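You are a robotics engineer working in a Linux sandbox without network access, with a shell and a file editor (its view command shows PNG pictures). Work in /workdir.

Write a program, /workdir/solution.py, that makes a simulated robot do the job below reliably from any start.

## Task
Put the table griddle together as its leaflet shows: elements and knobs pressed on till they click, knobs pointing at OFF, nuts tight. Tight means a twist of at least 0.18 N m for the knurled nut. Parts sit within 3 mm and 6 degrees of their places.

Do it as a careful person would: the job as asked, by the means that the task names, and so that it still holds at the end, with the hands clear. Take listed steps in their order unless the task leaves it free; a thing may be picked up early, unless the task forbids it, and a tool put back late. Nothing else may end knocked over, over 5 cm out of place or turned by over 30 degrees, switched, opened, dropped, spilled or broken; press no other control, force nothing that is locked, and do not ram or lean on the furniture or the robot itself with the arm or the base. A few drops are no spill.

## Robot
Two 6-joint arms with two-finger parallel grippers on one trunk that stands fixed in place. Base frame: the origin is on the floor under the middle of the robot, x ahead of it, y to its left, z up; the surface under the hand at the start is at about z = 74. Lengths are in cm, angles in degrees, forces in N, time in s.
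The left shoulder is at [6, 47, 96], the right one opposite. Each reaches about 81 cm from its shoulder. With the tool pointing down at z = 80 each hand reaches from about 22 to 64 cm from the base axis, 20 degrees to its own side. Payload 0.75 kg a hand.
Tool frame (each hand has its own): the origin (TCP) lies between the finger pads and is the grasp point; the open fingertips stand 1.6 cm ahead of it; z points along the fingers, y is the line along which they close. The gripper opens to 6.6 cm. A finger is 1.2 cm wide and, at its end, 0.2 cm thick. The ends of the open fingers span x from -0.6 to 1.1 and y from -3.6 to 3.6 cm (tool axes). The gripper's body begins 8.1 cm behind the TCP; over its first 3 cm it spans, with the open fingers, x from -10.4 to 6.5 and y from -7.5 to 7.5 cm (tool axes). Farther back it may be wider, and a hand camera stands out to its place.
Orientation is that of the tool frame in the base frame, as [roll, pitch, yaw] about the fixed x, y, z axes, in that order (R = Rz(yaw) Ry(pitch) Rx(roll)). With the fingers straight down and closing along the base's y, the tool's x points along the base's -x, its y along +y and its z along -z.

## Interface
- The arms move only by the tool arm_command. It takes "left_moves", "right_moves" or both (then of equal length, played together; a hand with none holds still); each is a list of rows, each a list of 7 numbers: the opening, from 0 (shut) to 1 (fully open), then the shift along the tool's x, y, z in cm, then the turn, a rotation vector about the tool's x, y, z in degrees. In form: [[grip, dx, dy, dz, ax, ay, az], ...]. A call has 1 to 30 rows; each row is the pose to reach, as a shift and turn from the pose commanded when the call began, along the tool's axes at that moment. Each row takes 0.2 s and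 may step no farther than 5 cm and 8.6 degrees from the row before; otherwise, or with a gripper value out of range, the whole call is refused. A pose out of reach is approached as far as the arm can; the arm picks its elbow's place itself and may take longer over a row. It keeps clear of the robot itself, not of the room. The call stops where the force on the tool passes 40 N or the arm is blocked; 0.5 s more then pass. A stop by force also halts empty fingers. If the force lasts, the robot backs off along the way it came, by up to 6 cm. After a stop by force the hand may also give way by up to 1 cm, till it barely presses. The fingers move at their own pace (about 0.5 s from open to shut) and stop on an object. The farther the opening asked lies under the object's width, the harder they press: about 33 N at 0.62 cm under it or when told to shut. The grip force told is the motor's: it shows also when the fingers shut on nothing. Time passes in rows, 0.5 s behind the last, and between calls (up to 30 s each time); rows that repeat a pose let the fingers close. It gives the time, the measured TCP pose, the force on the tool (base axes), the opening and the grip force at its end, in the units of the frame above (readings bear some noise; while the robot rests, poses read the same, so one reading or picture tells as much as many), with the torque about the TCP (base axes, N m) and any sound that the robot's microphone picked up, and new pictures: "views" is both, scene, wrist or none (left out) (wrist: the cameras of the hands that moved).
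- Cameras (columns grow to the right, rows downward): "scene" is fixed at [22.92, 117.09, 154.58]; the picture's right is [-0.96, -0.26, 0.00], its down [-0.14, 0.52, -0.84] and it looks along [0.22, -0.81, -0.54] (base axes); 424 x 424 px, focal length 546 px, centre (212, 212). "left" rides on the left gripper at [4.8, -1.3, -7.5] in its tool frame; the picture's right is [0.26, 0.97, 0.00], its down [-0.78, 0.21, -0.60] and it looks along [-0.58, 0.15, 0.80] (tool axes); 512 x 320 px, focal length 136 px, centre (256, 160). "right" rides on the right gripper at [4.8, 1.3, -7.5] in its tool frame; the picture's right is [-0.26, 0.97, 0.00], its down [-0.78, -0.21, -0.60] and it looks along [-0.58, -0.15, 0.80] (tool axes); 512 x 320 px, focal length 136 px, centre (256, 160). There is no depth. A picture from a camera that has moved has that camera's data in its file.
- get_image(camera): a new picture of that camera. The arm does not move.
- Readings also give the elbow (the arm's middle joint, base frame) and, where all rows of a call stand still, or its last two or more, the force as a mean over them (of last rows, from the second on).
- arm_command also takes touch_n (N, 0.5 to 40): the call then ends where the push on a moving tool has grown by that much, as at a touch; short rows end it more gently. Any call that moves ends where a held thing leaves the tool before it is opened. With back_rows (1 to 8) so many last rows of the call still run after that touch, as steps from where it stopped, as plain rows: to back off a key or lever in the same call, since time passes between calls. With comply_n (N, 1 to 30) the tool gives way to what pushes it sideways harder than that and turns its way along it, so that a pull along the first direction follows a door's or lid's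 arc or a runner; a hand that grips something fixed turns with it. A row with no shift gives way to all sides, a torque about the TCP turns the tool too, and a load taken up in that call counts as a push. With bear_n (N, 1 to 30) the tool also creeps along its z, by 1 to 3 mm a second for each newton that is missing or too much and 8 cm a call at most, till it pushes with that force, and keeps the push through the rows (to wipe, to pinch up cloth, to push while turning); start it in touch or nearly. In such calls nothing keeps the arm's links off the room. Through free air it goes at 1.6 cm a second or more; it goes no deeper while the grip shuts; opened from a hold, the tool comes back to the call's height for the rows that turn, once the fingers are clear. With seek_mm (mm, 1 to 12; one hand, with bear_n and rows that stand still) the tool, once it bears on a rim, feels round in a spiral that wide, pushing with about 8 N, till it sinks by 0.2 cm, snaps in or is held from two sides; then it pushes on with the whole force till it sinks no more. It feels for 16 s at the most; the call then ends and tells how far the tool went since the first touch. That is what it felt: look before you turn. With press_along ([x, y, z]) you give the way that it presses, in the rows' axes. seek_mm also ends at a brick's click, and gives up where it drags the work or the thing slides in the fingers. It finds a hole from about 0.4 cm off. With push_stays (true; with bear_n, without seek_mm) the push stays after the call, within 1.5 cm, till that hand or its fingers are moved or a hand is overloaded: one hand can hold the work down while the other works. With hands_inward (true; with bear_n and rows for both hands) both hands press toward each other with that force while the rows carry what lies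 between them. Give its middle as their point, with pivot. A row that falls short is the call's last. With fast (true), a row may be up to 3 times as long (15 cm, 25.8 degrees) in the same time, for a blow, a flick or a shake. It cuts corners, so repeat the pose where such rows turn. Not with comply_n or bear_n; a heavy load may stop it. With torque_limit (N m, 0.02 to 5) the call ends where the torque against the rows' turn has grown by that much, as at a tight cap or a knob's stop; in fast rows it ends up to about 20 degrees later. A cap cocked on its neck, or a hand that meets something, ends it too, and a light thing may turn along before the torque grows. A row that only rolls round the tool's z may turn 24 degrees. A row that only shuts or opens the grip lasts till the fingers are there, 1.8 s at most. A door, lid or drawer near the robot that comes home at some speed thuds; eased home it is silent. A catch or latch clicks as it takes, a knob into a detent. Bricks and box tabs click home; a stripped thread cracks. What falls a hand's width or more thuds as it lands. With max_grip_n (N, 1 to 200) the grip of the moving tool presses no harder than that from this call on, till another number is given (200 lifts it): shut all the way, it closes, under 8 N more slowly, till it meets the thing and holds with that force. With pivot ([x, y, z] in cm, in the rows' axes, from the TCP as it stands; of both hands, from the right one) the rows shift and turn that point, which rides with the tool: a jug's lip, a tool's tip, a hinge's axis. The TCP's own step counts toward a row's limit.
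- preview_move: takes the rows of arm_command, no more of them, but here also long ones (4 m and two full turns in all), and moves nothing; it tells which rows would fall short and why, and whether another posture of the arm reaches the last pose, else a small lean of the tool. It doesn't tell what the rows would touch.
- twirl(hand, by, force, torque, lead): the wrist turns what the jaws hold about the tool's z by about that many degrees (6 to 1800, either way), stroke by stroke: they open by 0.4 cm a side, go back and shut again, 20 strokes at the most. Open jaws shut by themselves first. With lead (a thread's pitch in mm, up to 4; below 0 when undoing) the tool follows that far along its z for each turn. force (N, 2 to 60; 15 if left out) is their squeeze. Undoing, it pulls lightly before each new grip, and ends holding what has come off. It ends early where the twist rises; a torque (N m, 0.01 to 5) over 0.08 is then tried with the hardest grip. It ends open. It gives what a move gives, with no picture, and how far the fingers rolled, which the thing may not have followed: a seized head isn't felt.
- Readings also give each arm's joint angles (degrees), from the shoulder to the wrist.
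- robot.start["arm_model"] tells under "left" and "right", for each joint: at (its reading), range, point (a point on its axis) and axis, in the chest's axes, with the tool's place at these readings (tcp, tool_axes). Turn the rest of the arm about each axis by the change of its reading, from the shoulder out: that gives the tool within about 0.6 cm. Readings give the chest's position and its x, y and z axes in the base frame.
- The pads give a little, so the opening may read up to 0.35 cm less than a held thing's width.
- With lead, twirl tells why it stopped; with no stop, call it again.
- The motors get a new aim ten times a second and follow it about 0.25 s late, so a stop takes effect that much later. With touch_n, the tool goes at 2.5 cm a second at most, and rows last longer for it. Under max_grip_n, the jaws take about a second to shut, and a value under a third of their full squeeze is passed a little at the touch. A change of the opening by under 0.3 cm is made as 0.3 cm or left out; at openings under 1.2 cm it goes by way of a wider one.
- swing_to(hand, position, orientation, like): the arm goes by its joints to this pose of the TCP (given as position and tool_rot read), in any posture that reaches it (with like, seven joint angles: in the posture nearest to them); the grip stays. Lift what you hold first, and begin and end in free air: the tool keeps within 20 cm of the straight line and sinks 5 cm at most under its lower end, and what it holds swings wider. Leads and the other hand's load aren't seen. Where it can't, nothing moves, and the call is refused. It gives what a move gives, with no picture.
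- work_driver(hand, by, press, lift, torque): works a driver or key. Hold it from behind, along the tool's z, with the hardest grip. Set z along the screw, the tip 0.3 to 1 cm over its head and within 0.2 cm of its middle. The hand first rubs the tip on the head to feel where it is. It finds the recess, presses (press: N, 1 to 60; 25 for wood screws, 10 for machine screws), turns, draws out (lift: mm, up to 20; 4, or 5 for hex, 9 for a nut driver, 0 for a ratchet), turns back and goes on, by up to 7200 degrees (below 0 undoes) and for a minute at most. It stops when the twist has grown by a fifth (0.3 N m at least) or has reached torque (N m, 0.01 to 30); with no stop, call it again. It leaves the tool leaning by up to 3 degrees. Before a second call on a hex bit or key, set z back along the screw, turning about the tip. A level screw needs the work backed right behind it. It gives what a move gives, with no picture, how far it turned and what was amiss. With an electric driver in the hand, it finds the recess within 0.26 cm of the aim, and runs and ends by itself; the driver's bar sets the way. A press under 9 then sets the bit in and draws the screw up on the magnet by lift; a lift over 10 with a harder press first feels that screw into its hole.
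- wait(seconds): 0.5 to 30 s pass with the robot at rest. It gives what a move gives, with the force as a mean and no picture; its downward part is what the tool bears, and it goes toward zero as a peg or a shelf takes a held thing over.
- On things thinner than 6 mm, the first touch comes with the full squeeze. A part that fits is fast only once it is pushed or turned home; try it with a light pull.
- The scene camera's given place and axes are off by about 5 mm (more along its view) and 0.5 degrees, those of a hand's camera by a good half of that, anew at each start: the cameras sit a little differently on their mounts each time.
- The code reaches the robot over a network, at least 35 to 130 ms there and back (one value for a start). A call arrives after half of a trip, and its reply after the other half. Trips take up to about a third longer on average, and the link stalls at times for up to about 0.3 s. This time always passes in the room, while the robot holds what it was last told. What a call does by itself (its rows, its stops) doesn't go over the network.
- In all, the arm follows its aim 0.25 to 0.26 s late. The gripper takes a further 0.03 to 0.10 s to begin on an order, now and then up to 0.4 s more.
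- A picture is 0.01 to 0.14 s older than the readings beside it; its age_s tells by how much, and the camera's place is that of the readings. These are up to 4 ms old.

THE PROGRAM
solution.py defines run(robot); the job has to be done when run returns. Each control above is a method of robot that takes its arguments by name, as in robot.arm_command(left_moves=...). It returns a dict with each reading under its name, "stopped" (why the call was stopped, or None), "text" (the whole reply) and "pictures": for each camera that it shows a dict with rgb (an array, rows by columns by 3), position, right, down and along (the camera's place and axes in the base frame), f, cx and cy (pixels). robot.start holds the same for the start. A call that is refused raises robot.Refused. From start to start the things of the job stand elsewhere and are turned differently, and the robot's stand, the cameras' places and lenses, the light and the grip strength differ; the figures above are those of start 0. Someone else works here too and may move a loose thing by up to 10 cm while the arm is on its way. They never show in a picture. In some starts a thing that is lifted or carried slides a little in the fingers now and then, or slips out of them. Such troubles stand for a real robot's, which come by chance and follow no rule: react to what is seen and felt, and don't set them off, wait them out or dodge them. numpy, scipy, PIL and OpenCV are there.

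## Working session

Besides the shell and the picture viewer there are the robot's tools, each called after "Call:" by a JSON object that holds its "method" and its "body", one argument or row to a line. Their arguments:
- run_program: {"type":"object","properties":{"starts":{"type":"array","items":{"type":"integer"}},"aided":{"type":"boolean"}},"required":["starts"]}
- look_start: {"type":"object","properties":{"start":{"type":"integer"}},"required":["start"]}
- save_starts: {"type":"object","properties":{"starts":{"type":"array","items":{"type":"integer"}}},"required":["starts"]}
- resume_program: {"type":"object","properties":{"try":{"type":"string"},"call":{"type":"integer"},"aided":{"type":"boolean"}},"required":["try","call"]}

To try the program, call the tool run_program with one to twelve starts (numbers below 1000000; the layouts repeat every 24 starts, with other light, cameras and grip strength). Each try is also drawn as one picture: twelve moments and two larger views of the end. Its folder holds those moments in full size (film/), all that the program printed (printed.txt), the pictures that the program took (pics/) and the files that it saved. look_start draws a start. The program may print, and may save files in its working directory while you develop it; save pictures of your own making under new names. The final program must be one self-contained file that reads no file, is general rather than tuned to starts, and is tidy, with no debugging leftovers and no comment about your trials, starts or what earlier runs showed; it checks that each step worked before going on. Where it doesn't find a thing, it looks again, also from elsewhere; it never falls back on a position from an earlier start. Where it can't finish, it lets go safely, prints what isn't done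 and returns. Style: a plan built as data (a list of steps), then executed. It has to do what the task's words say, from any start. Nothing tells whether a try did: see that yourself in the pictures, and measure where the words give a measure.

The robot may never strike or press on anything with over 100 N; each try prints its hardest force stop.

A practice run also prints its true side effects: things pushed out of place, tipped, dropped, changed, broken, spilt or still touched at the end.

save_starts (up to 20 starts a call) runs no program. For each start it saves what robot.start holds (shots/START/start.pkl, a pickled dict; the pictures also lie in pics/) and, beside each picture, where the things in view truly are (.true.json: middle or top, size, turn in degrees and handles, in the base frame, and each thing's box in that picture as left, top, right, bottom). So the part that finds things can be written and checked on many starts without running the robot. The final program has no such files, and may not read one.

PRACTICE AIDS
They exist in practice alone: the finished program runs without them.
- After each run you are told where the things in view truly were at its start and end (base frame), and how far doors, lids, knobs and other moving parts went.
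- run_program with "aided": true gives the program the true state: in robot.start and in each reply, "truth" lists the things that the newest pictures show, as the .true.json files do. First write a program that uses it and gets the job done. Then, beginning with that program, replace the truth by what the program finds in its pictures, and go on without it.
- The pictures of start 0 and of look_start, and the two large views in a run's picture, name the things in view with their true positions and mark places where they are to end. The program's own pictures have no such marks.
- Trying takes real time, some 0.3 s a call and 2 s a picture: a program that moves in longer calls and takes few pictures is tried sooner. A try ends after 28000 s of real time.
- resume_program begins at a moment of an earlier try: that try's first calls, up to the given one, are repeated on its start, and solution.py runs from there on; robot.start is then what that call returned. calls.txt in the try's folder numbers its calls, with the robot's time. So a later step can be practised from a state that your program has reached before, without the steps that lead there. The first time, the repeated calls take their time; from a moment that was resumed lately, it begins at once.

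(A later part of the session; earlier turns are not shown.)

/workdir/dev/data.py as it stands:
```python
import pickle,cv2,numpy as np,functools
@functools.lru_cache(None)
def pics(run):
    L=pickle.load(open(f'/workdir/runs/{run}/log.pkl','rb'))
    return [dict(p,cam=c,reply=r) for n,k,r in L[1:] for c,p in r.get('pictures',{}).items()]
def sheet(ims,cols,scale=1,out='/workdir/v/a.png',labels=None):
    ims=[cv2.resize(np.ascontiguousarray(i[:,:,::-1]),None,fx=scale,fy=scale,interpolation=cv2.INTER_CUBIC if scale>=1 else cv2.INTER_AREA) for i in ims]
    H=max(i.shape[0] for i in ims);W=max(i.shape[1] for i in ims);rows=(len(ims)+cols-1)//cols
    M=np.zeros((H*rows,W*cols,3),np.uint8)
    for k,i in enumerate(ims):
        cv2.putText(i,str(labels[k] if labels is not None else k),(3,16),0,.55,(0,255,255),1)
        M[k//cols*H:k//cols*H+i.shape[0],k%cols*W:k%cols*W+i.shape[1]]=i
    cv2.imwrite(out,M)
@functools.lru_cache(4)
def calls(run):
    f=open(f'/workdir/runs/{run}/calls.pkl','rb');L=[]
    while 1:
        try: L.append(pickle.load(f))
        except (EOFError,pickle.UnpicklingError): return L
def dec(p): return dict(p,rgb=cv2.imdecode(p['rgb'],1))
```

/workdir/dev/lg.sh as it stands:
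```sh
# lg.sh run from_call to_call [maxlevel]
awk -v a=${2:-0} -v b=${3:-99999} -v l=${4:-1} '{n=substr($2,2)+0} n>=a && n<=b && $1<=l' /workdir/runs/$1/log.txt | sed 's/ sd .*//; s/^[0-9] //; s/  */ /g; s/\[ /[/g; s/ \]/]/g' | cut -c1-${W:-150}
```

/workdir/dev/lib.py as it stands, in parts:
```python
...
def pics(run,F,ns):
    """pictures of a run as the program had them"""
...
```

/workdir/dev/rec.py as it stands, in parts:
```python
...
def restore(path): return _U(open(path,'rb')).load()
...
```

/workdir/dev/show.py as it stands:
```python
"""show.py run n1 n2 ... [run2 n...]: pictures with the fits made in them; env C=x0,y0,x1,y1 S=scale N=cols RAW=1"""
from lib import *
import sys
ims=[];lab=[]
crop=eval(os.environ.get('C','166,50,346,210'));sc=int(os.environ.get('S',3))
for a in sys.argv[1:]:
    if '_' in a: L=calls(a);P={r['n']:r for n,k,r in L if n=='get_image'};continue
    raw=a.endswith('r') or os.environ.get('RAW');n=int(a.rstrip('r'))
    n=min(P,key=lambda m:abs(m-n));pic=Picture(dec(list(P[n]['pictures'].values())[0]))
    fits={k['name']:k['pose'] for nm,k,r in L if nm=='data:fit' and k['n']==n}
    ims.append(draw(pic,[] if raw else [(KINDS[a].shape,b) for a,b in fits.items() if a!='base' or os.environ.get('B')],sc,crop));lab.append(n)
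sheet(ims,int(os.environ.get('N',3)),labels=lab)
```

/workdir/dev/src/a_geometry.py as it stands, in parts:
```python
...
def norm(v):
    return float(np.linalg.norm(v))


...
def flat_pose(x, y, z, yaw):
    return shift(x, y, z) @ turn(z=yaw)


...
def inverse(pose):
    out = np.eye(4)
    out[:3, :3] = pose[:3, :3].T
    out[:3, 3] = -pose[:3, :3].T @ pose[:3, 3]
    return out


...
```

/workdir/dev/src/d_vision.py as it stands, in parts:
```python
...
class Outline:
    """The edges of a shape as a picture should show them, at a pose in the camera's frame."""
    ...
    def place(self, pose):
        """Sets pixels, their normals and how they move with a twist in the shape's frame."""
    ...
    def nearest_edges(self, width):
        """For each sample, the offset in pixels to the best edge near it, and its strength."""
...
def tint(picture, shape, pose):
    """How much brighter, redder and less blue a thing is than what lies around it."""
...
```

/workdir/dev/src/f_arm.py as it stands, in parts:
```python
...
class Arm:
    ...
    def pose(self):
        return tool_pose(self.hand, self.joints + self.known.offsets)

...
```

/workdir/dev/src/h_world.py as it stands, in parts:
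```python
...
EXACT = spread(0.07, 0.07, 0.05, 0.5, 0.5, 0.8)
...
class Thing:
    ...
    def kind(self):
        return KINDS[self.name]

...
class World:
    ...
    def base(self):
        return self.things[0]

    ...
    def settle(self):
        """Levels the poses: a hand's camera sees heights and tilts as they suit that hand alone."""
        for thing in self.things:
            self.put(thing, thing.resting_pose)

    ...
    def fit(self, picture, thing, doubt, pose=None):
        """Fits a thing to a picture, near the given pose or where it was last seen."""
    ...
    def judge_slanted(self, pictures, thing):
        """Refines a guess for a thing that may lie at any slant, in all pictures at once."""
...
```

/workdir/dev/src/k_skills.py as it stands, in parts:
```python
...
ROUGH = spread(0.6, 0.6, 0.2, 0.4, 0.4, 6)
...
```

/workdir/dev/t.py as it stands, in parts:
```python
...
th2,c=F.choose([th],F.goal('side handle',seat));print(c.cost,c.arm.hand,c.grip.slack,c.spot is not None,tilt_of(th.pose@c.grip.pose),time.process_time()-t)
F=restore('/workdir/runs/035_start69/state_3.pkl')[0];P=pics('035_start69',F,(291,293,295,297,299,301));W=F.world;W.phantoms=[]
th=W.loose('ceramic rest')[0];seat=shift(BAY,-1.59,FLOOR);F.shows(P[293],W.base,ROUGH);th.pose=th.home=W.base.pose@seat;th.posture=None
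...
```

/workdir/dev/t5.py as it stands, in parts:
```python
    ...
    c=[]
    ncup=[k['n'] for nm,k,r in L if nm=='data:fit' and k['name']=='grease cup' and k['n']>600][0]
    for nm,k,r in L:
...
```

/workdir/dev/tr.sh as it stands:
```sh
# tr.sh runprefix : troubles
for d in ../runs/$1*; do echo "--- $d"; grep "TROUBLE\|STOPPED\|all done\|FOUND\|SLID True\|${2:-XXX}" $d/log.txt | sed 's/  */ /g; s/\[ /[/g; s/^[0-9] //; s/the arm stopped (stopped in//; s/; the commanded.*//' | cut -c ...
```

```bash
cd /workdir/dev; W=130 sh tr.sh 037 'BENCH\|TIP' | grep -v "TROUBLE dropped"
```

```text
--- ../runs/037_start10
[178 278s] BENCH DROP knob 2 [37.8 16.1 81.29] [-6.65 -13.57]
[193 304s] FOUND knob [33.98 13.15 74.06] 0.06 
[386 641s] BENCH DROP heating element 8 [36.53 -14.08 81.42] [21.56 1.99]
[401 668s] FOUND heating element [32.61 -14.11 73.99] 0.04 
[431 730s] BENCH DROP heating element 8 [59.68 -7.03 78.36] [14.48 25.28]
[446 754s] FOUND heating element [54.05 -11.7 73.95] 0.06 
[454 772s] TROUBLE the fingers missed the heating element
[467 796s] FOUND heating element [54.35 -11.19 73.94] 0.02 
[475 816s] TROUBLE the fingers missed the heating element
[488 840s] FOUND heating element [53.92 -9.57 74. ] 0.02 
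[580 999s] BENCH DROP ribbed plate 13 [39.58 15.27 82.78] [-17.32 6.42]
[601 1034s] FOUND ribbed plate [38.57 23.06 73.97] 0.05 
[635 1097s] BENCH DROP flat plate 19 [46.31 4.52 81.9 ] [-5.16 10.14]
[656 1135s] FOUND flat plate [48.72 14.02 77.01] 29.2 slanted
[690 1204s] BENCH DROP lock pin 2 [41.96 43.09 75.61] [-43.69 15.68]
[705 1228s] FOUND lock pin [42.16 49.2 74.13] 0.07 
[728 1271s] TROUBLE the lock pin is not seen where it should be
[738 1292s] FOUND lock pin [53.66 -22.95 74.75] 89.99 
[748 1317s] BENCH DROP lock pin 18 [43.98 -15.56 83.9 ] [13.69 2.9 ]
[794 1396s] FOUND lock pin [43.54 4.83 78.32] 0.69 slanted
[796 1400s] TROUBLE the lock pin is not seen where it should be
[851 1504s] FOUND lock pin [46.7 -15.1 80.73] 90.01 
[913 1626s] BENCH DROP side handle 6 [45.43 37.1 76.53] [-36.93 17.44]
[928 1651s] FOUND side handle [48.22 45.2 74.01] 0.03 
[988 1761s] BENCH DROP knurled nut 5 [51.88 35.75 75.6 ] [-34.13 23.36]
[1003 1785s] FOUND knurled nut [60.1 33.84 73.93] 0.05 
[1087 1972s] BENCH DROP knurled nut 7 [57.03 25.05 75.62] [-22.33 25.69]
[1102 1995s] FOUND knurled nut [63.07 31.9 73.93] 0.07 
[1301 2456s] BENCH DROP grease cup 5 [56.07 34.09 78.26] [-31.6 26.69]
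[1322 2498s] FOUND grease cup [57.98 41.85 74.3 ] 16.06 slanted
[1376 2608s] BENCH DROP knob 5 [57.91 28.02 75.65] [-24.89 27.21]
[1391 2632s] FOUND knob [59.02 34.82 74.02] 0.07 
[1501 2817s] == all done, cpu 222.38
--- ../runs/037_start13
[85 152s] BENCH DROP grease cup 8 [33.59 -29.53 77.3 ] [30.04 -20.24]
[100 177s] FOUND grease cup [36.2 -21.32 73.88] 0.09 
[110 198s] BENCH DROP pin block 3 [36.34 -0.75 78.02] [1.22 -17.94]
[125 226s] FOUND pin block [31.52 -6.31 74.16] 0.04 
[136 248s] BENCH DROP knob 7 [34.59 14.3 75.75] [-13.8 -19.93]
[151 272s] FOUND knob [36.78 13.94 74.02] 0.04 
[184 327s] BENCH DROP knob 7 [28.6 11.97 75.76] [-11.37 -25.88]
[199 349s] FOUND knob [29.04 11.17 74.03] 0.08 
[267 462s] TROUBLE the knob is not seen where it should be
[277 480s] FOUND knob [29.4 5.82 74.09] 0.01 
[377 652s] BENCH DROP ceramic rest 7 [49.62 -16.04 81.28] [14.31 9.43]
[398 691s] FOUND ceramic rest [43.14 -16.81 78.36] 0.11 
[408 712s] BENCH DROP ceramic rest 9 [46.16 -19.75 82.08] [17.02 5.14]
[429 753s] FOUND ceramic rest [46.58 -11.78 78.39] 0.01 
[431 758s] TROUBLE the ceramic rest is not seen where it should be
[441 782s] FOUND ceramic rest [44.29 -16.26 79.78] 0.07 
[448 796s] TROUBLE the fingers missed the ceramic rest
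[467 838s] FOUND ceramic rest [34.14 -19. 78.77] 1.41 slanted
[474 858s] TROUBLE  row 6 (right hand): the held thing left the tool
[485 877s] FOUND at once ceramic rest [33.86 -19.08 79.38] 10.13
[492 888s] TROUBLE  row 4 (right hand): the held thing left the tool
[503 904s] FOUND at once ceramic rest [33.79 -18.97 78.68] 15.09
[512 922s] TROUBLE  row 7 (right hand): the held thing left the tool
[523 938s] FOUND at once ceramic rest [33.12 -19.1 78.78] 1.55
[530 954s] TROUBLE  row 4 (right hand): the held thing left the tool
[541 973s] FOUND at once ceramic rest [33.12 -19.12 78.59] 2.72
[543 977s] TROUBLE the ceramic rest is not seen where it should be
[549 987s] FOUND at once ceramic rest [33.19 -18.97 78.93] 7.95
[555 997s] TROUBLE the fingers missed the ceramic rest
[574 1034s] FOUND ceramic rest [29.33 -17.5 73.94] 0.01 
[585 1073s] TROUBLE the fingers missed the ceramic rest
[598 1102s] FOUND ceramic rest [36. -11.19 75.47] 74.58 slanted
[598 1102s] TIP OVER ceramic rest 3.54 right
[600 1108s] TROUBLE the ceramic rest is not seen where it should be
[600 1108s] BENCH FAIL it did not work in several tries
[603 1112s] BENCH FAIL no grip takes the ceramic rest to its place
[612 1129s] BENCH DROP heating element 4 [40.33 -24.44 82.19] [20.07 -1.69]
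[627 1158s] FOUND heating element [36.15 -29.18 73.96] 0.03 
[654 1208s] TROUBLE the hand does not get to its place
[712 1324s] FOUND heating element [50.91 -26.54 73.96] 1.1 slanted
[722 1346s] BENCH DROP heating element 2 [50.26 -25.62 81.96] [23.6 8.96]
[738 1378s] FOUND heating element [50.38 -26.96 73.99] 0.02 
[795 1490s] BENCH DROP flat plate 19 [43.81 -8.12 81.43] [5.09 6.43]
[807 1508s] TROUBLE something lies at the spot that was chosen
[814 1520s] TROUBLE something lies at the spot that was chosen
[821 1530s] TROUBLE something lies at the spot that was chosen
[828 1541s] TROUBLE something lies at the spot that was chosen
[835 1552s] TROUBLE something lies at the spot that was chosen
[842 1563s] TROUBLE something lies at the spot that was chosen
[849 1573s] TROUBLE something lies at the spot that was chosen
[856 1585s] TROUBLE something lies at the spot that was chosen
[863 1595s] TROUBLE something lies at the spot that was chosen
[870 1605s] TROUBLE something lies at the spot that was chosen
[877 1615s] TROUBLE something lies at the spot that was chosen
[877 1615s] BENCH FAIL it did not work in several tries
[917 1693s] BENCH DROP lock pin 8 [52.22 -18.54 79.23] [17.1 12.35]
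[925 1709s] TROUBLE something lies at the spot that was chosen
[932 1722s] TROUBLE something lies at the spot that was chosen
[940 1738s] TROUBLE something lies at the spot that was chosen
[947 1750s] TROUBLE something lies at the spot that was chosen
[954 1760s] TROUBLE something lies at the spot that was chosen
[961 1771s] TROUBLE something lies at the spot that was chosen
[968 1782s] TROUBLE something lies at the spot that was chosen
[975 1795s] TROUBLE something lies at the spot that was chosen
[982 1808s] TROUBLE something lies at the spot that was chosen
[989 1820s] TROUBLE something lies at the spot that was chosen
[996 1834s] TROUBLE something lies at the spot that was chosen
[996 1834s] BENCH FAIL it did not work in several tries
[1005 1850s] TROUBLE the side handle is not seen where it should be
[1008 1858s] TROUBLE  row 18 (left hand): the held thing left the tool
[1028 1888s] FOUND side handle [37.29 37.62 74.11] 0.03 
[1037 1906s] BENCH DROP side handle 4 [36.24 29.44 81.57] [-33.23 7.31]
[1056 1937s] FOUND side handle [37.07 36.62 74.11] 0.04 
[1095 2017s] BENCH DROP side handle 6 [59.86 26.12 78.26] [-24.75 29.55]
[1114 2048s] FOUND side handle [64.8 33.36 74.09] 0.07 
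[1147 2108s] TROUBLE the fingers missed the side handle
[1161 2138s] FOUND side handle [52.06 5.02 74.09] 0.08 
[1344 2365s] BENCH FAIL it did not work in several tries
[1375 2415s] BENCH DROP knurled nut 8 [43.14 19.25 79.99] [-21.71 11.73]
[1390 2442s] FOUND knurled nut [41.92 9.75 80.21] 106.08 slanted
[1398 2467s] TROUBLE  row 1 (left hand): the force on the tool passed its limit at 40 N (the readings are from after the stop)
[1408 2485s] FOUND at once knurled nut [41.93 9.77 79.78] 92.62
[1412 2493s] TROUBLE the knurled nut is not seen where it should be
[1439 2556s] FOUND knurled nut [72.05 17.08 77.33] 124.14 slanted
[1439 2556s] BENCH FAIL no grip takes the knurled nut to its place
[1442 2562s] BENCH FAIL no grip takes the knurled nut to its place
[1565 2879s] TROUBLE the grease cup does not sit right
[1571 2890s] FOUND at once grease cup [31.35 -15.99 78.94] 24.49
[1601 2947s] BENCH DROP knob 8 [37.14 -24.95 84.08] [20.11 -3.83]
[1616 2975s] FOUND knob [39.71 -31.27 74.09] 0.03 
[1700 3142s] BENCH FAIL the pin block's place is not free
[1700 3142s] == all done, cpu 326.64
--- ../runs/037_start2
[82 141s] BENCH DROP grease cup 8 [44.06 -20.71 80.05] [19.99 -9.71]
[97 172s] FOUND grease cup [37.36 -17.54 74.04] 0.03 
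[106 191s] BENCH DROP pin block 3 [35.94 -12. 78.66] [10.75 -17.21]
[121 217s] FOUND pin block [30. -6.91 74.07] 0.06 
[123 223s] TROUBLE the knob is not seen where it should be
[134 247s] FOUND knob [34.19 0.8 74.01] 0.07 
[143 264s] BENCH DROP knob 7 [37.24 8.59 78.73] [-9.71 -14.51]
[158 291s] FOUND knob [35. 5.25 74.01] 0.05 
[188 337s] BENCH DROP lock pin 7 [49.54 -23.52 75.95] [23.17 -4.42]
[203 364s] FOUND lock pin [39.65 -20.08 74.73] 89.99 
[274 476s] BENCH DROP knob 7 [40.23 12.35 81.66] [-13.25 -11.28]
[446 814s] FOUND knob [61.44 -10.63 78.38] 0.02 
[502 907s] TROUBLE the fingers missed the knob
[679 1278s] BENCH FAIL the knob was not found again
[688 1296s] BENCH DROP ceramic rest 9 [46.63 -19.35 80.82] [18.8 -7.05]
[703 1322s] FOUND ceramic rest [51.3 -23.3 73.97] 0.04 
[758 1418s] BENCH DROP ceramic rest 4 [64.23 -31.71 77.1 ] [32.41 9.68]
[773 1442s] FOUND ceramic rest [72.89 -30.28 73.84] 13.38 slanted
[806 1500s] BENCH DROP heating element 2 [32.78 -18.14 75.98] [16.64 -20.76]
[821 1526s] FOUND heating element [29.41 -23.25 74. ] 0.01 
[852 1592s] TROUBLE the fingers missed the knob
[1031 1957s] BENCH FAIL the knob was not found again
[1083 2058s] TROUBLE the fingers missed the knob
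[1110 2120s] TROUBLE  row 3 (left hand): the force on the tool passed its limit at 40 N (the readings are from after the stop)
[1287 2496s] BENCH FAIL the knob was not found again
[1322 2562s] BENCH DROP flat plate 8 [51.24 14.45 83.23] [-14.56 -0.16]
[1449 2770s] BENCH FAIL the flat plate was not found again
[1454 2782s] TROUBLE the lock pin is not seen where it should be
[1464 2803s] FOUND lock pin [35.63 18.84 77.57] 177.49 slanted
[1464 2803s] TIP OVER lock pin 0.31 left
[1478 2823s] TROUBLE the lock pin is not seen where it should be
[1488 2841s] FOUND lock pin [38.38 16.62 74.84] 89.97 
[1497 2858s] BENCH DROP lock pin 4 [39.39 18.61 79.53] [-19.47 -11.71]
[1512 2883s] FOUND lock pin [38.43 16.86 74.83] 89.99 
[1560 2971s] TROUBLE the lock pin does not sit right
[1617 3080s] TROUBLE  row 5 (left hand): the force on the tool passed its limit at 40 N (the readings are from after the stop)
[1799 3431s] BENCH FAIL the lock pin was not found again
[1799 3431s] BENCH FAIL no grip takes the lock pin to its place
[1808 3450s] BENCH DROP side handle 6 [49.11 27.25 81.66] [-27.52 -1.61]
[1823 3474s] FOUND side handle [47.3 32.8 73.96] 0.05 
[1832 3491s] BENCH DROP side handle 10 [40.86 25.3 78.18] [-26.1 -9.97]
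[1847 3514s] FOUND side handle [36.25 30.47 73.99] 0.04 
[1879 3574s] TROUBLE the side handle is not seen where it should be
[1889 3592s] FOUND side handle [47.22 32.86 74.09] 2.84 slanted
[1952 3707s] BENCH DROP knurled nut 8 [54.48 26.57 82.7 ] [-26.59 3.92]
[1967 3730s] FOUND knurled nut [55.23 32.63 73.97] 0.06 
[2046 3901s] BENCH DROP knurled nut 8 [46.16 27.54 75.74] [-28. -4.02]
[2061 3924s] FOUND knurled nut [51.88 32.9 73.99] 0.08 
[2193 4199s] BENCH FAIL no grip takes the short guard to its place
[2232 4321s] BENCH FAIL no grip takes the long guard to its place
[2263 4380s] BENCH DROP knob 10 [41.26 0.95 83.29] [-1.84 -10.86]
[2278 4405s] FOUND knob [36.53 6.61 73.98] 0.09 
[2303 4454s] TROUBLE the knob is not seen where it should be
[2426 4673s] TROUBLE  row 4 (left hand): the force on the tool passed its limit at 40 N (the readings are from after the stop)
[2474 4755s] TROUBLE  row 4 (left hand): the force on the tool passed its limit at 40 N (the readings are from after the stop)
[2563 4908s] TROUBLE  row 4 (left hand): the force on the tool passed its limit at 40 N (the readings are from after the stop)
[2584 4953s] TROUBLE  row 5 (left hand): the force on the tool passed its limit at 40 N (the readings are from after the stop)
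[2596 4976s] TROUBLE  row 4 (left hand): the force on the tool passed its limit at 42 N (the readings are from after the stop)
[2758 5262s] BENCH FAIL the knob was not found again
[2760 5268s] TROUBLE the knob is not seen where it should be
[2921 5547s] BENCH FAIL the knob was not found again
[2941 5582s] == all done, cpu 799.27
--- ../runs/037_start9
[84 150s] BENCH DROP grease cup 8 [51.28 -24.67 76.16] [24.13 -1.65]
[99 184s] FOUND grease cup [43.63 -20.88 74.31] 5.83 slanted
[108 205s] BENCH DROP pin block 3 [36.32 -11.9 77.61] [11.49 -16.72]
[123 232s] FOUND pin block [30.81 -7.28 74.1 ] 0.04 
[133 252s] BENCH DROP knob 7 [40.1 30.09 76.46] [-30.54 -13.28]
[242 422s] BENCH FAIL the knob was not found again
[274 482s] BENCH DROP ceramic rest 7 [47.61 3.43 82.47] [-3.94 -5.55]
[285 499s] FOUND at once ceramic rest [50.2 5.74 79.23] 46.95
[291 511s] TROUBLE the fingers missed the ceramic rest
[300 527s] FOUND at once ceramic rest [50.99 5.85 77.8 ] 36.32
[300 527s] BENCH FAIL no grip takes the ceramic rest to its place
[300 527s] BENCH FAIL no grip takes the ceramic rest to its place
[326 581s] BENCH FAIL there is no place for the base at which the arms reach all of it
[336 606s] BENCH DROP heating element 7 [48.98 -23.71 77.71] [23.2 -3.86]
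[351 635s] FOUND heating element [44.41 -25.74 74.01] 0.01 
[572 924s] BENCH FAIL it did not work in several tries
[572 924s] BENCH FAIL there is no place for the base at which the arms reach all of it
[582 944s] BENCH DROP ribbed plate 9 [44.46 15.08 82.03] [-15.53 -8.88]
[603 982s] FOUND ribbed plate [37.72 20.72 73.99] 1.12 slanted
[638 1058s] BENCH DROP flat plate 4 [52.65 29.27 77.25] [-29.94 -0.84]
[653 1083s] FOUND flat plate [49.75 25.2 74.01] 0.04 
[692 1160s] BENCH DROP lock pin 2 [39.48 3.5 79.67] [-3.87 -13.75]
[707 1188s] FOUND lock pin [34.77 2.46 74.09] 0.07 
[762 1296s] BENCH DROP side handle 19 [46.69 22.94 77.63] [-23.46 -6.73]
[777 1322s] FOUND side handle [43.66 25.37 73.93] 0.01 
[837 1430s] BENCH DROP side handle 8 [43.89 -5.62 82.95] [5.25 -9.16]
[858 1467s] FOUND side handle [37.59 -0.23 74.11] 0.07 
[898 1547s] BENCH DROP knurled nut 4 [57.57 26.66 75.87] [-27.4 4.08]
[913 1572s] FOUND knurled nut [59.7 34.81 74.02] 0.08 
[1018 1807s] BENCH DROP knurled nut 6 [55.84 23.97 76.21] [-24.6 2.64]
[1033 1834s] FOUND knurled nut [64.78 25.4 74.02] 0.05 
[1155 2102s] BENCH FAIL no grip takes the short guard to its place
[1178 2154s] BENCH FAIL no grip takes the long guard to its place
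[1202 2199s] TROUBLE the knob is not seen where it should be
[1230 2240s] FOUND knob [29.54 6.86 73.98] 0.05 
[1256 2293s] TROUBLE the knob is not seen where it should be
[1377 2500s] BENCH FAIL the knob was not found again
[1387 2520s] BENCH DROP knob 10 [43.79 9.16 82.34] [-9.68 -9.28]
[1408 2558s] FOUND knob [39.54 8.66 74.05] 0.03 
[1410 2564s] TROUBLE the knob is not seen where it should be
[1538 2787s] BENCH FAIL the knob was not found again
[1559 2820s] == all done, cpu 243.17
```

```bash
cd /workdir/dev; cat > t3.py <<'E'
import re,glob
for d in sorted(glob.glob('../runs/03[67]_*')):
    last=None
    for l in open(d+'/log.txt'):
        if ' examine ' in l: last=max(eval(l.split('examine ')[1]))
        if ' FOUND ' in l and 'at once' not in l and (last[3]>76.2 or last[0]<0.66): print(d[8:],l.split()[1],re.sub(r'\[.*','',l.split('FOUND ')[1]).strip(),last)
E
python t3.py | grep -v "036_start9 .*ribbed"; W=200 sh lg.sh 037_start9 1400 1412 2 | grep -v "candid\|approach"; C=176,40,336,200 S=2 N=5 python show.py 037_start9 144 146 1404 1406 1410 037_start2 285 287 1333 1335 037_start13 398
```

```text
036_start10 [244 lock pin (0.64, 38.7, -9.9, 75.4, 171)
036_start2 [271 ceramic rest (0.66, 57.9, -13.1, 79.6, 12)
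036_start9 [788 lock pin (0.63, 45.4, 3.4, 80.8, 150)
036_start9 [1382 knob (0.54, 37.4, 9.6, 75.1, 0)
036_start9 [1400 knob (0.56, 37.7, 9.7, 75.1, 9)
037_start10 [656 flat plate (0.78, 48.2, 13.9, 77.9, 29)
037_start10 [794 lock pin (0.78, 43.6, 4.8, 80.2, 1)
037_start10 [851 lock pin (0.62, 46.3, -13.3, 80.7, 90)
037_start13 [398 ceramic rest (0.7, 43.1, -16.8, 78.9, 0)
037_start13 [429 ceramic rest (0.69, 46.6, -11.8, 79.0, 0)
037_start13 [441 ceramic rest (0.64, 44.3, -16.3, 80.4, 0)
037_start13 [467 ceramic rest (0.66, 34.1, -19.0, 79.4, 1)
037_start13 [1161 side handle (0.64, 52.1, 5.0, 74.9, 0)
037_start13 [1390 knurled nut (0.65, 41.8, 10.4, 80.0, 106)
037_start13 [1439 knurled nut (0.61, 71.5, 17.3, 76.9, 124)
037_start2 [203 lock pin (0.64, 41.5, -19.6, 74.7, 90)
037_start2 [446 knob (0.57, 61.4, -10.6, 79.5, 0)
037_start2 [1512 lock pin (0.64, 36.9, 18.0, 74.8, 90)
[1408 2558s] examine [(0.74, 39.6, 8.6, 75.1, 0), (0.7, 39.7, 8.7, 75.1, 2)]
[1408 2558s] FOUND knob [39.54 8.66 74.05] 0.03 
[1408 2558s] choose 0.32 [(0.4, 'left'), (0.5, 'left')]
[1408 2558s] pick knob left [30.91 15.38 74.] lean 12.0 skew None opening 2.2 [-56.88 29.15 110.4 17.69 40.23 -91.27]
[1410 2564s] measure knob q 0.07 share 1.0 surprise 0.6 [0.24 -0.05 0.07 -0. -0.01 -0.05]
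[1410 2564s] TROUBLE the knob is not seen where it should be
```

View /workdir/v/a.png

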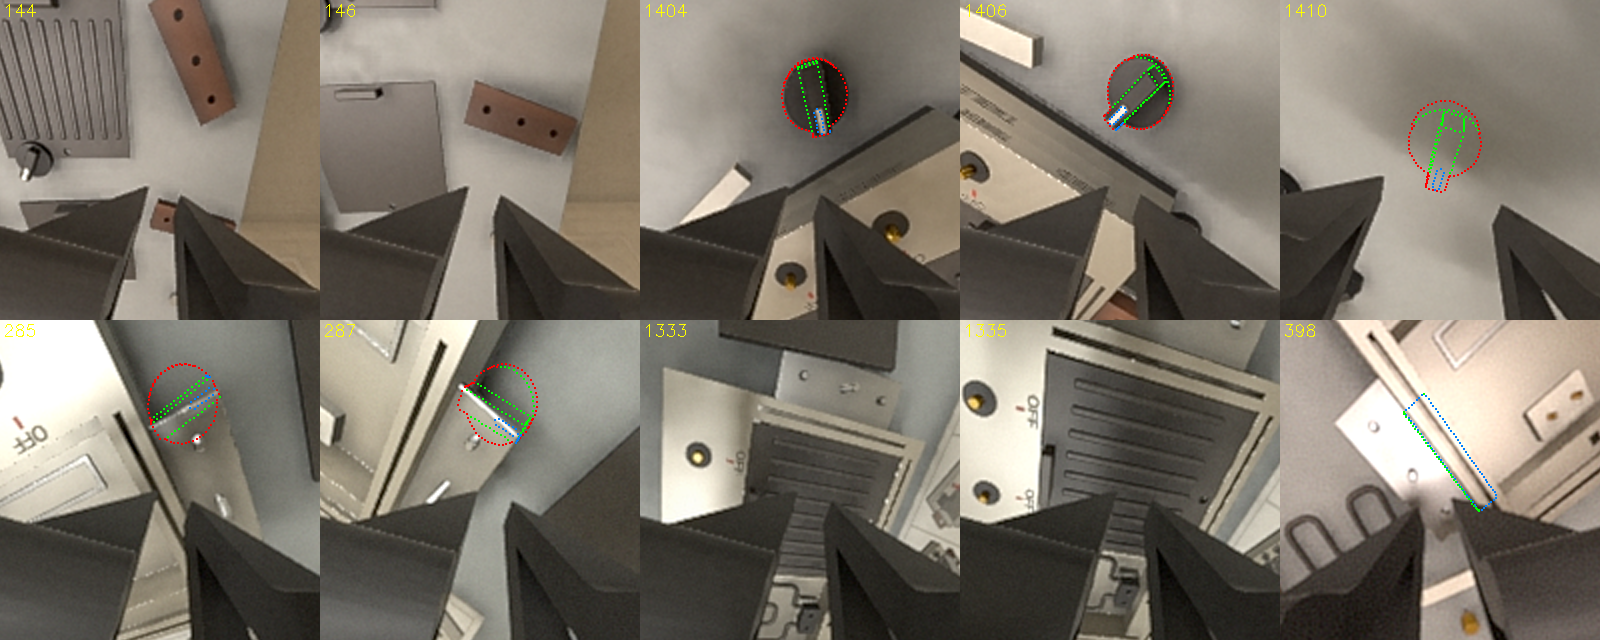

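```bash
cd /workdir/dev; sed -n '/^class Picture/,$p' src/d_vision.py; grep -n -A12 "^def pics" lib.py; W=230 sh lg.sh 037_start2 1322 1365 2 | grep -v approach | head
```

```text
class Picture:
    """A camera picture, with its camera's pose as read and maps of its edges."""

    def __init__(self, data):
        self.rgb = restored(np.asarray(data["rgb"], np.float32))
        self.focal, self.centre = float(data["f"]), np.array([data["cx"], data["cy"]], float)
        self.size = np.array(self.rgb.shape[1::-1])
        self.pose = shift(*data["position"])
        axes = np.array([data["right"], data["down"], data["along"]]).T
        self.pose[:3, :3] = Rotation.from_matrix(axes).as_matrix()
        self.covered = np.zeros(self.rgb.shape[:2], bool)
        self.maps = {}

    def project(self, points):
        """Pixel positions of points in the camera's frame."""
        return points[..., :2] / np.maximum(points[..., 2:], 0.1) * self.focal + self.centre

    def rays(self, pixels):
        plane = (np.asarray(pixels, float) - self.centre) / self.focal
        return np.concatenate([plane, np.ones_like(plane[..., :1])], axis=-1)

    def shows(self, pixels, border=3):
        inside = ((pixels > border) & (pixels < self.size - border)).all(axis=-1)
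        index = np.clip(pixels, 0, self.size - 1).astype(int)
        return inside & ~self.covered[index[..., 1], index[..., 0]]

    def hues(self, points):
        """How much more red than blue it is at those of some points that it shows from nearby."""
        ahead = carry(inverse(self.pose), points)
        pixels = self.project(ahead)
        red, _, blue = np.log(sample(self.rgb, pixels[None])[0].clip(0) + 8).T
        return (red - blue)[self.shows(pixels) & (np.linalg.norm(ahead, axis=1) < 45)]

    def thin_edges(self):
        """Rows, columns, strengths (0 to 1) and gradient directions of the edge pixels."""
        if "thin" not in self.maps:
            smooth = cv2.GaussianBlur(self.rgb, (0, 0), 0.6)
            dx, dy = (cv2.Sobel(smooth, cv2.CV_32F, *order).astype(np.int16)
                      for order in ((1, 0), (0, 1)))
            rows, cols = np.nonzero((cv2.Canny(dx, dy, 14, 20, L2gradient=True) > 0)
                                    & ~self.covered)
            dx, dy = dx[rows, cols] / 8, dy[rows, cols] / 8
            pick = np.arange(len(rows)), np.argmax(dx * dx + dy * dy, axis=1)
            size = np.hypot(dx[pick], dy[pick]) - 1.2
            self.maps["thin"] = rows, cols, size / (size + EDGE_LEVEL), np.arctan2(dy, dx)[pick]
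        return self.maps["thin"]

    def forget(self):
        """Frees the memory that the edge maps take."""
        self.maps = {key: value for key, value in self.maps.items() if key == "thin"}

    def edge_map(self, cell):
        """Edge strength by direction, first signed and then unsigned, in square cells."""
        if cell not in self.maps:
            rows, cols, strength, angle = self.thin_edges()
            width, height = -(-self.size // cell)
            nearest = np.round(angle / (2 * np.pi) * DIRECTIONS).astype(int)
            stack = np.zeros((DIRECTIONS * 3 // 2, height, width), np.float32)
            for way in (nearest - 1, nearest, nearest + 1):
                match = np.cos(angle - way * 2 * np.pi / DIRECTIONS) ** 8
                np.add.at(stack, (way % DIRECTIONS, rows // cell, cols // cell),
                          strength * match * 2.5 / cell)
            for way in range(DIRECTIONS):
                stack[way] = np.minimum(cv2.GaussianBlur(stack[way], (5, 5), 1.0), 0.9)
            half = DIRECTIONS // 2
            stack[DIRECTIONS:] = np.maximum(stack[:half], stack[half:DIRECTIONS])
            stack = (stack * 255).astype(np.uint8)
            unknown = self.covered[::cell, ::cell].copy()
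            unknown[[0, -1]] = unknown[:, [0, -1]] = True
            stack[:, unknown] = 50
            self.maps[cell] = stack
        return self.maps[cell]


class Outline:
    """The edges of a shape as a picture should show them, at a pose in the camera's frame."""

    def __init__(self, picture, shape, pose, others=(), shaded=False):
        self.picture = picture
        seen = shape.seen_from(inverse(pose)[:3, 3], shaded)
        ahead = carry(pose, seen[0])
        keep = (ahead[:, 2] > 1.5) & picture.shows(picture.project(ahead))
        for other, other_pose in others:
            back = inverse(other_pose)
            keep[keep] = ~other.hides(back[:3, 3], carry(back, ahead[keep]), 0.12)
        self.share = seen[3][keep].sum() / max(seen[3].sum(), 1e-9)
        self.points, self.tangents, self.tones, self.weights = (a[keep] for a in seen)
        self.place(pose)

    def place(self, pose):
        """Sets pixels, their normals and how they move with a twist in the shape's frame."""
        rot, ahead = pose[:3, :3], carry(pose, self.points)
        depth = np.maximum(ahead[:, 2], 0.5)[:, None, None]
        slope = (rot[:2] - ahead[:, :2, None] / depth * rot[2]) * self.picture.focal / depth
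        along = unit(np.einsum("nij,nj->ni", slope, self.tangents))
        self.pixels = self.picture.project(ahead)
        self.normals = np.c_[along[:, 1], -along[:, 0]]
        self.motion = np.concatenate([slope, np.cross(self.points[:, None], slope) * RAD], axis=2)

    def channels(self):
        angle = np.arctan2(self.normals[:, 1], self.normals[:, 0]) + np.pi * (self.tones < 0)
        way = np.round(angle / (2 * np.pi) * DIRECTIONS).astype(np.int32) % DIRECTIONS
        return np.where(self.tones == EITHER, DIRECTIONS + way % (DIRECTIONS // 2), way)

    def scores(self, twists, cell, most=220):
        """How well the outline lies on edges after each of many small twists."""
        pick = np.linspace(0, len(self.points) - 1, min(most, len(self.points))).astype(int)
        stack = self.picture.edge_map(cell)
        index = self.channels()[pick]
        for axis in (1, 0):
            length = stack.shape[2 - axis]
            place = twists.astype(np.float32) @ (self.motion[pick, axis].T / cell).astype(np.float32)
            place += (self.pixels[pick, axis] / cell).astype(np.float32)
            index = index * length + np.clip(place, 0, length - 1).astype(np.int32)
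        weights = self.weights[pick] / self.weights[pick].sum() / 255
        return np.einsum("ij,j->i", stack.ravel().take(index), weights.astype(np.float32))

    def nearest_edges(self, width):
        """For each sample, the offset in pixels to the best edge near it, and its strength."""
        steps = np.arange(-np.ceil(2 * width) - 1.5, np.ceil(2 * width) + 1.6, 0.5)
        line = self.pixels[:, None] + steps[:, None] * self.normals[:, None]
        aside = (self.normals[:, ::-1] * (0.9, -0.9))[:, None]
        profile = sum(sample(self.picture.rgb, line + k * aside) for k in (-1, 0, 1)) / 3
        slope = profile[:, 2:] - profile[:, :-2]
        tones = self.tones[:, None, None].astype(np.float32)
        slope = np.where(tones == EITHER, slope, np.maximum(slope * tones, 0))
        size = np.sqrt(np.einsum("ijk,ijk->ij", slope, slope) / 3)
        before, peak, after = size[:, :-2], size[:, 1:-1], size[:, 2:]
        real = (peak >= before) & (peak > after) & (peak > 0.3 * size.max(axis=1)[:, None])
        offsets = steps[2:-2] + 0.25 * (before - after) / np.minimum(before + after - 2 * peak, -1e-6)
        strength = np.maximum(peak - 1.2, 0) * real
        strength = strength / (strength + EDGE_LEVEL) * np.exp(-0.5 * (offsets / width) ** 2)
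        pick = np.arange(len(size)), strength.argmax(axis=1)
        return np.where(strength[pick] > 0, offsets[pick], 0), strength[pick]


@dataclass
class Fit:
    """A shape's pose in the camera's frame, and how well the picture bears it out."""
    pose: np.ndarray
    covariance: np.ndarray
    quality: float = 0.0
    share: float = 0.0
    count: int = 0
    surprise: float = 0.0
    information: np.ndarray = None

    @property
    def evidence(self):
        """The quality, discounted where little of the shape is in sight."""
        return self.quality * min(self.share / 0.35, 1)


def search(outlines, covariance, count=1500):
    """Twists within the covariance that lay a shape's outlines in some pictures on edges, the best first."""
    root, rng = np.linalg.cholesky(covariance + 1e-9 * np.eye(6)), np.random.default_rng(0)
    motion = np.concatenate([outline.motion for outline in outlines]).reshape(-1, 6) @ root
    gain, axes = np.linalg.eigh(motion.T @ motion / (len(motion) // 2))
    gain, root = np.sqrt(np.maximum(gain, 1e-6)), root @ axes
    cells = [cell for cell in (4, 4, 2, 2, 1) if cell == 1 or gain[-1] > 1.2 * cell] + [1]
    guesses = rng.normal(size=(2 * count, 6)) * np.clip(gain / cells[0], 0.4, 1.2)
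    guesses[0] = 0
    for cell in cells:
        scores = np.mean([outline.scores(guesses @ root.T, cell) for outline in outlines], axis=0)
        ranked = guesses[np.argsort(0.004 * (guesses ** 2).sum(axis=1) - scores)[:250]]
        _, first = np.unique(np.round(ranked * gain / (2.0 * cell)) @ 31.0 ** np.arange(6),
                             return_index=True)
        best = ranked[np.sort(first)[:30]]
        noise = rng.normal(size=(count, 6)) * np.minimum(0.5 * cell / gain, 0.6)
        guesses = np.vstack([best, best[(rng.random(count) ** 2 * len(best)).astype(int)] + noise])
    chosen = [best[0]]
    for guess in best[1:12]:
        if min(norm((guess - other) * gain) for other in chosen) > 2.0:
            chosen.append(guess)
    return np.array(chosen[:3]) @ root.T


def refine(outline, pose, expected, covariance, widths=(1.6, 1.2, 0.9, 0.7, 0.7)):
    """Least squares on the nearest edges, held to the expected pose by its covariance."""
    if len(outline.points) < 8:
        return Fit(expected, covariance)
    prior = np.linalg.inv(covariance + 1e-9 * np.eye(6))
    noise = 0.4 ** 2 * (1 + len(outline.points) / 60)
    for width in widths:
        outline.place(pose)
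        offsets, strength = outline.nearest_edges(width)
        slope = np.einsum("ni,nij->nj", outline.normals, outline.motion)
        weighted = slope.T * (strength * outline.weights / noise)
        information = weighted @ slope
        away = to_twist(inverse(expected) @ pose)
        step = np.linalg.solve(information + prior, weighted @ offsets - prior @ away)
        pose = pose @ from_twist(step)
    return Fit(pose, np.linalg.inv(information + prior),
               float(np.average(strength, weights=outline.weights)), outline.share,
               len(offsets), float(np.sqrt(away @ prior @ away)), information)


def locate(picture, shape, expected, covariance, others=(), shaded=False):
    """Fits a shape near its expected pose. Others are (shape, pose) pairs that may hide it."""
    outline = Outline(picture, shape, expected, others, shaded)
    if len(outline.points) < 8:
        return Fit(expected, covariance)
    fits = []
    for twist in search([outline], covariance):
        pose = expected @ from_twist(twist)
        fits.append(refine(Outline(picture, shape, pose, others, shaded), pose, expected, covariance))
    return max(fits, key=lambda fit: fit.quality - 0.003 * fit.surprise ** 2)


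def tint(picture, shape, pose):
    """How much brighter, redder and less blue a thing is than what lies around it."""
    if shape.cylinders:
        x, y, radius, z0, z1 = shape.cylinders[0]
        low, high = np.array([x - radius, y - radius, z0]), np.array([x + radius, y + radius, z1])
    else:
        low, high = shape.boxes[0]
    parts = np.array(list(itertools.product((0.3, 0.43, 0.57, 0.7), (0.3, 0.5, 0.7), (0.9,))))
    inner = picture.project(carry(pose, low + parts * (high - low)))
    outer = cv2.convexHull(picture.project(carry(pose, shape.samples[:, :3])).astype(np.float32))[:, 0]
    outer = outer + 5 * unit(outer - inner.mean(axis=0))
    colours = [np.median(sample(picture.rgb, pixels[None, picture.shows(pixels)])[0], axis=0)
               if picture.shows(pixels).any() else np.zeros(3) for pixels in (inner, outer)]
    red, green, blue = np.log((colours[0] + 8) / (colours[1] + 8))
    return np.array([green, red - green, green - blue])


class TopView:
    """The edges in some pictures, laid onto level planes over the table, to search for things."""

    def __init__(self, pictures, cell=0.4, low=(14, -66), high=(100, 66)):
        self.pictures, self.cell, self.low = pictures, cell, np.array(low, float)
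        axes = [np.arange(a, b, cell) for a, b in zip(low, high)]
        self.grid = np.stack(np.meshgrid(*axes, [TABLE], indexing="ij"), axis=-1)[:, :, 0]
        self.layers = {}

    @staticmethod
    def sharpness(picture, points):
        """A weight that grows with the pixels that a level patch takes up."""
        ahead = carry(inverse(picture.pose), points)
        density = picture.focal ** 2 * (picture.pose[2, 3] - points[..., 2]) / ahead[..., 2] ** 3
        pixels = picture.project(ahead)
        return np.clip(density, 0, 60) ** 2 * (picture.shows(pixels) & (ahead[..., 2] > 1))

    def layer(self, height):
        """Edge strength by the way along the edge, first bright side left, then either side."""
        if height not in self.layers:
            size = self.grid.shape[:2]
            stack = np.zeros((DIRECTIONS * 3 // 2, *size), np.float32)
            total = sum(self.sharpness(p, self.grid[::2, ::2] + height * UP) for p in self.pictures)
            total = cv2.resize(total.astype(np.float32), size[::-1]) + 1
            for picture in self.pictures:
                rows, cols, strength, angle = picture.thin_edges()
                pixels = np.c_[cols, rows] + 0.5
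                rays = picture.rays([pixels, pixels + np.c_[-np.sin(angle), np.cos(angle)]])
                rays = rays @ picture.pose[:3, :3].T
                drop = TABLE + height - picture.pose[2, 3]
                points, ends = picture.pose[:3, 3] + rays * drop / np.minimum(rays[..., 2:], -0.01)
                cells = np.round((points[:, :2] - self.low) / self.cell).astype(int)
                keep = ((cells >= 0) & (cells < size)).all(axis=1)
                along = (ends - points)[keep]
                amount = (strength[keep] * self.sharpness(picture, points[keep])
                          * np.linalg.norm(along, axis=1) * 2.5 / self.cell)
                angle = np.arctan2(along[:, 1], along[:, 0])
                nearest = np.round(angle / (2 * np.pi) * DIRECTIONS).astype(int)
                for way in (nearest - 1, nearest, nearest + 1):
                    match = np.cos(angle - way * 2 * np.pi / DIRECTIONS) ** 8
                    np.add.at(stack, (way % DIRECTIONS, *cells[keep].T), amount * match)
            for way in range(DIRECTIONS):
                stack[way] = np.minimum(cv2.GaussianBlur(stack[way], (5, 5), 1.0) / total, 0.9)
            half = DIRECTIONS // 2
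            stack[DIRECTIONS:] = np.maximum(stack[:half], stack[half:DIRECTIONS])
            for plane in stack:
                plane -= np.minimum(0.8 * cv2.blur(plane, (11, 11)), plane)
            self.layers[height] = (stack * 255).astype(np.uint8)
        return self.layers[height]

    def scores(self, shape, posture, most=70):
        """How well a shape, turned and raised by the posture, matches at each cell."""
        eye = carry(inverse(posture), 1e3 * UP)
        points, tangents, tones, weights = shape.seen_from(eye)
        points, tangents = carry(posture, points), tangents @ posture[:3, :3].T
        weights = np.cumsum(weights * (np.abs(tangents[:, 2]) < 0.5))
        size, total = self.grid.shape[:2], np.zeros(self.grid.shape[:2], np.uint16)
        for k in np.searchsorted(weights, (np.arange(most) + 0.5) / most * weights[-1]):
            angle = np.arctan2(tangents[k, 1], tangents[k, 0]) + np.pi * (tones[k] < 0)
            way = round(angle / (2 * np.pi) * DIRECTIONS) % DIRECTIONS
            way = DIRECTIONS + way % (DIRECTIONS // 2) if tones[k] == EITHER else way
            steps = np.round(points[k, :2] / self.cell).astype(int)
            source, target = (tuple(slice(max(s, 0), max(n + min(s, 0), 0))
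                                    for s, n in zip(sign * steps, size)) for sign in (1, -1))
            total[target] += self.layer(round(points[k, 2] / 0.65) * 0.65)[way][source]
        return total / (255 * most)

    def guesses(self, shape, span, posture=np.eye(4)):
        """Likely poses of a shape that is turned by half the span at most, the best first."""
        radius = np.linalg.norm(carry(posture, shape.samples[:, :3])[:, :2], axis=1).max()
        turns = int(span * RAD * radius / (1.8 * self.cell)) + 1
        yaws = (np.arange(turns) - turns // 2) * span / turns
        scores = np.array([self.scores(shape, turn(z=yaw) @ posture) for yaw in yaws], np.float32)
        best, choice = scores.max(axis=0), scores.argmax(axis=0)
        peaks = np.argwhere((best == cv2.dilate(best, np.ones((7, 7)))) & (best > 0.08))
        for cell in sorted(map(tuple, peaks), key=lambda cell: -best[cell]):
            yield flat_pose(*self.grid[cell], yaws[choice[cell]]) @ posture, best[cell]
38:def pics(run,F,ns):
39-    """pictures of a run as the program had them"""
40-    out={}
41-    for n,k,r in calls(run):
42-        if n.startswith('data'):continue
43-        if n!='get_image': last=r;continue
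44-        if r['n'] not in ns: continue
45-        c,pic=list(r['pictures'].items())[0];arm=F.arms[c=='right'];arm.read(last);pic=Picture(dec(pic))
46-        pic.hand,pic.joints,pic.n=c,arm.joints,r['n'];pic.pose=arm.known.camera(arm.joints);pic.covered=finger_mask(pic,arm.known.mount,arm.width);out[r['n']]=pic
47-    return out
[1322 2562s] BENCH DROP flat plate 8 [51.24 14.45 83.23] [-14.56 -0.16]
[1322 2562s] TROUBLE dropped
[1337 2588s] candidates flat plate [(0.14, 48.7, 24.0), (0.17, 48.7, 22.0), (0.2, 48.0, 19.7), (0.28, 60.5, 19.8), (0.16, 46.7, 19.9), (0.15, 54.0, 23.2), (0.09, 46.1, 24.0)]
[1355 2608s] candidates flat plate [(0.35, 48.8, 22.1), (0.25, 49.0, 21.7), (0.07, 52.2, -28.8), (0.43, 60.3, 20.4), (0.04, 33.8, -33.3), (0.19, 30.9, 38.1), (0.06, 52.4, -33.2)]
[1361 2621s] examine [(0.28, 60.4, 19.5, 74.5, 0), (0.3, 57.9, 18.9, 74.7, 42)]
```

```bash
cd /workdir/dev; cat > t3.py <<'E'
from lib import *
import glob
from scipy.spatial import cKDTree
cases={'036_start2':[271],'036_start9':[491,510,788],'037_start10':[656,794,851],'037_start13':[398,429,441,467,598,1390],'037_start2':[446]}
def rep(run,n,W,th,P):
    out=[]
    for p in P:
        a=Outline(p,th.kind.shape,inverse(p.pose)@th.pose,[(W.base.kind.shape,inverse(p.pose)@W.base.pose)],True)
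        f=W.fit(p,W.base,ROUGH)
        r=[]
        for bp,tol in ((inverse(p.pose)@W.base.pose,4),(f.pose,2)):
            b=Outline(p,W.base.kind.shape,bp)
            m=((np.linalg.norm(a.pixels[:,None]-b.pixels,axis=-1)<tol+0.5)&(np.abs(a.normals@b.normals.T)>0.96)).any(axis=1)
            r.append(np.average(m,weights=a.weights) if len(m) else 0)
        g=W.fit(p,th,EXACT);a2=a;a2.place(g.pose);s=a2.nearest_edges(0.7)[1] if len(m) else m
        r+=[g.quality,(s*a.weights*~m).sum()/max((a.weights*~m).sum(),1e-9)]
        out.append(r)
    print(run,n,th.name,np.mean(out,axis=0),np.mean([tint(p,th.kind.shape,inverse(p.pose)@th.pose) for p in P],axis=0))
for run,ns in cases.items():
    L=calls(run)
    for n in ns:
        F=restore(f'/workdir/runs/{run}/state_1.pkl')[0];W=F.world;W.phantoms=[]
        rec=[k for nm,k,r in L if nm=='data:fit' and r['n']<=n]
        last=[k for k in rec if 'others' in k][-1]
        W.base.pose=last['cam']@last['pose'] if last['name']=='base' else last['others'][0][1];W.things=[W.base];W.settle()
        ex=[k for k in rec if 'others' not in k][-3:];P=pics(run,F,[k['n'] for k in ex])
        th=Thing(ex[0]['name'],P[ex[0]['n']].pose@ex[0]['pose'],posture=None);rep(run,n,W,th,list(P.values()))
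for run,n,name,xyz in (('036_start9',273,'ceramic rest',(47.99,3.24,79.74)),('037_start9',285,'ceramic rest',(50.2,5.74,79.23)),('036_start9',1278,'knob',(44.89,-2.67,80.49)),('036_start9',809,'side handle',(54.78,15.57,80.9)),('036_start9',718,'flat plate',(54.69,-6.03,80)),('037_start13',1571,'grease cup',(31.35,-15.99,78.94)),('035_start69',297,'ceramic rest',(41.93,-10.75,76.2))):
    L=calls(run);F=restore(f'/workdir/runs/{run}/state_1.pkl')[0];W=F.world;W.phantoms=[]
    last=[k for nm,k,r in L if nm=='data:fit' and r['n']<=n and 'others' in k][-1]
    W.base.pose=last['cam']@last['pose'] if last['name']=='base' else last['others'][0][1];W.things=[W.base];W.settle()
    P=list(pics(run,F,(n-4,n-2,n)).values());ths=[Thing(name,flat_pose(*xyz,y),posture=None) for y in range(-90,90,30)]
    th=max(ths,key=lambda t:W.judge_slanted(P,t));rep(run,n,W,th,P)
E
time python t3.py
```

```text
036_start2 271 ceramic rest [0.85 0.83 0.72 0.39] [ 0.15 -0.01 -0.01]
036_start9 491 ribbed plate [0.83 0.73 0.65 0.26] [-0.66  0.03  0.03]
036_start9 510 ribbed plate [0.81 0.77 0.64 0.27] [-0.65  0.02  0.01]
036_start9 788 lock pin [0.98 0.83 0.69 0.39] [-1.03  0.12  0.14]
037_start10 656 flat plate [0.19 0.05 0.84 0.84] [-0.8   0.04  0.04]
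037_start10 794 lock pin [0.19 0.1  0.78 0.77] [0.58 0.23 1.05]
037_start10 851 lock pin [0.45 0.16 0.64 0.64] [0.02 0.24 0.98]
037_start13 398 ceramic rest [0. 0. 0. 0.] [-0.23  0.02  0.02]
037_start13 429 ceramic rest [0.94 0.9  0.6  0.52] [ 0.23 -0.01 -0.01]
037_start13 441 ceramic rest [0.73 0.69 0.62 0.37] [ 0.03 -0.01  0.  ]
037_start13 467 ceramic rest [0.88 0.83 0.72 0.29] [0.43 0.05 0.04]
037_start13 598 ceramic rest [0.08 0.25 0.78 0.75] [ 0.14  0.01 -0.01]
037_start13 1390 knurled nut [0.79 0.72 0.71 0.47] [ 0.61 -0.    0.03]
037_start2 446 knob [0.71 0.63 0.52 0.34] [0.06 0.02 0.04]
036_start9 273 ceramic rest [0.73 0.5  0.83 0.83] [ 0.45 -0.02 -0.03]
037_start9 285 ceramic rest [0.96 0.91 0.8  0.42] [-0.    0.01  0.01]
036_start9 1278 knob [0.25 0.14 0.74 0.75] [-1.17 -0.01 -0.03]
036_start9 809 side handle [0.62 0.4  0.74 0.76] [-0.6   0.34  0.19]
036_start9 718 flat plate [0.49 0.3  0.72 0.73] [-0.57 -0.01 -0.05]
037_start13 1571 grease cup [0.57 0.32 0.64 0.62] [-2.26 -0.01 -0.06]
035_start69 297 ceramic rest [0.9  0.58 0.81 0.83] [-0.33  0.03  0.08]
real	0m53.520s
user	0m51.941s
sys	0m1.388s
```

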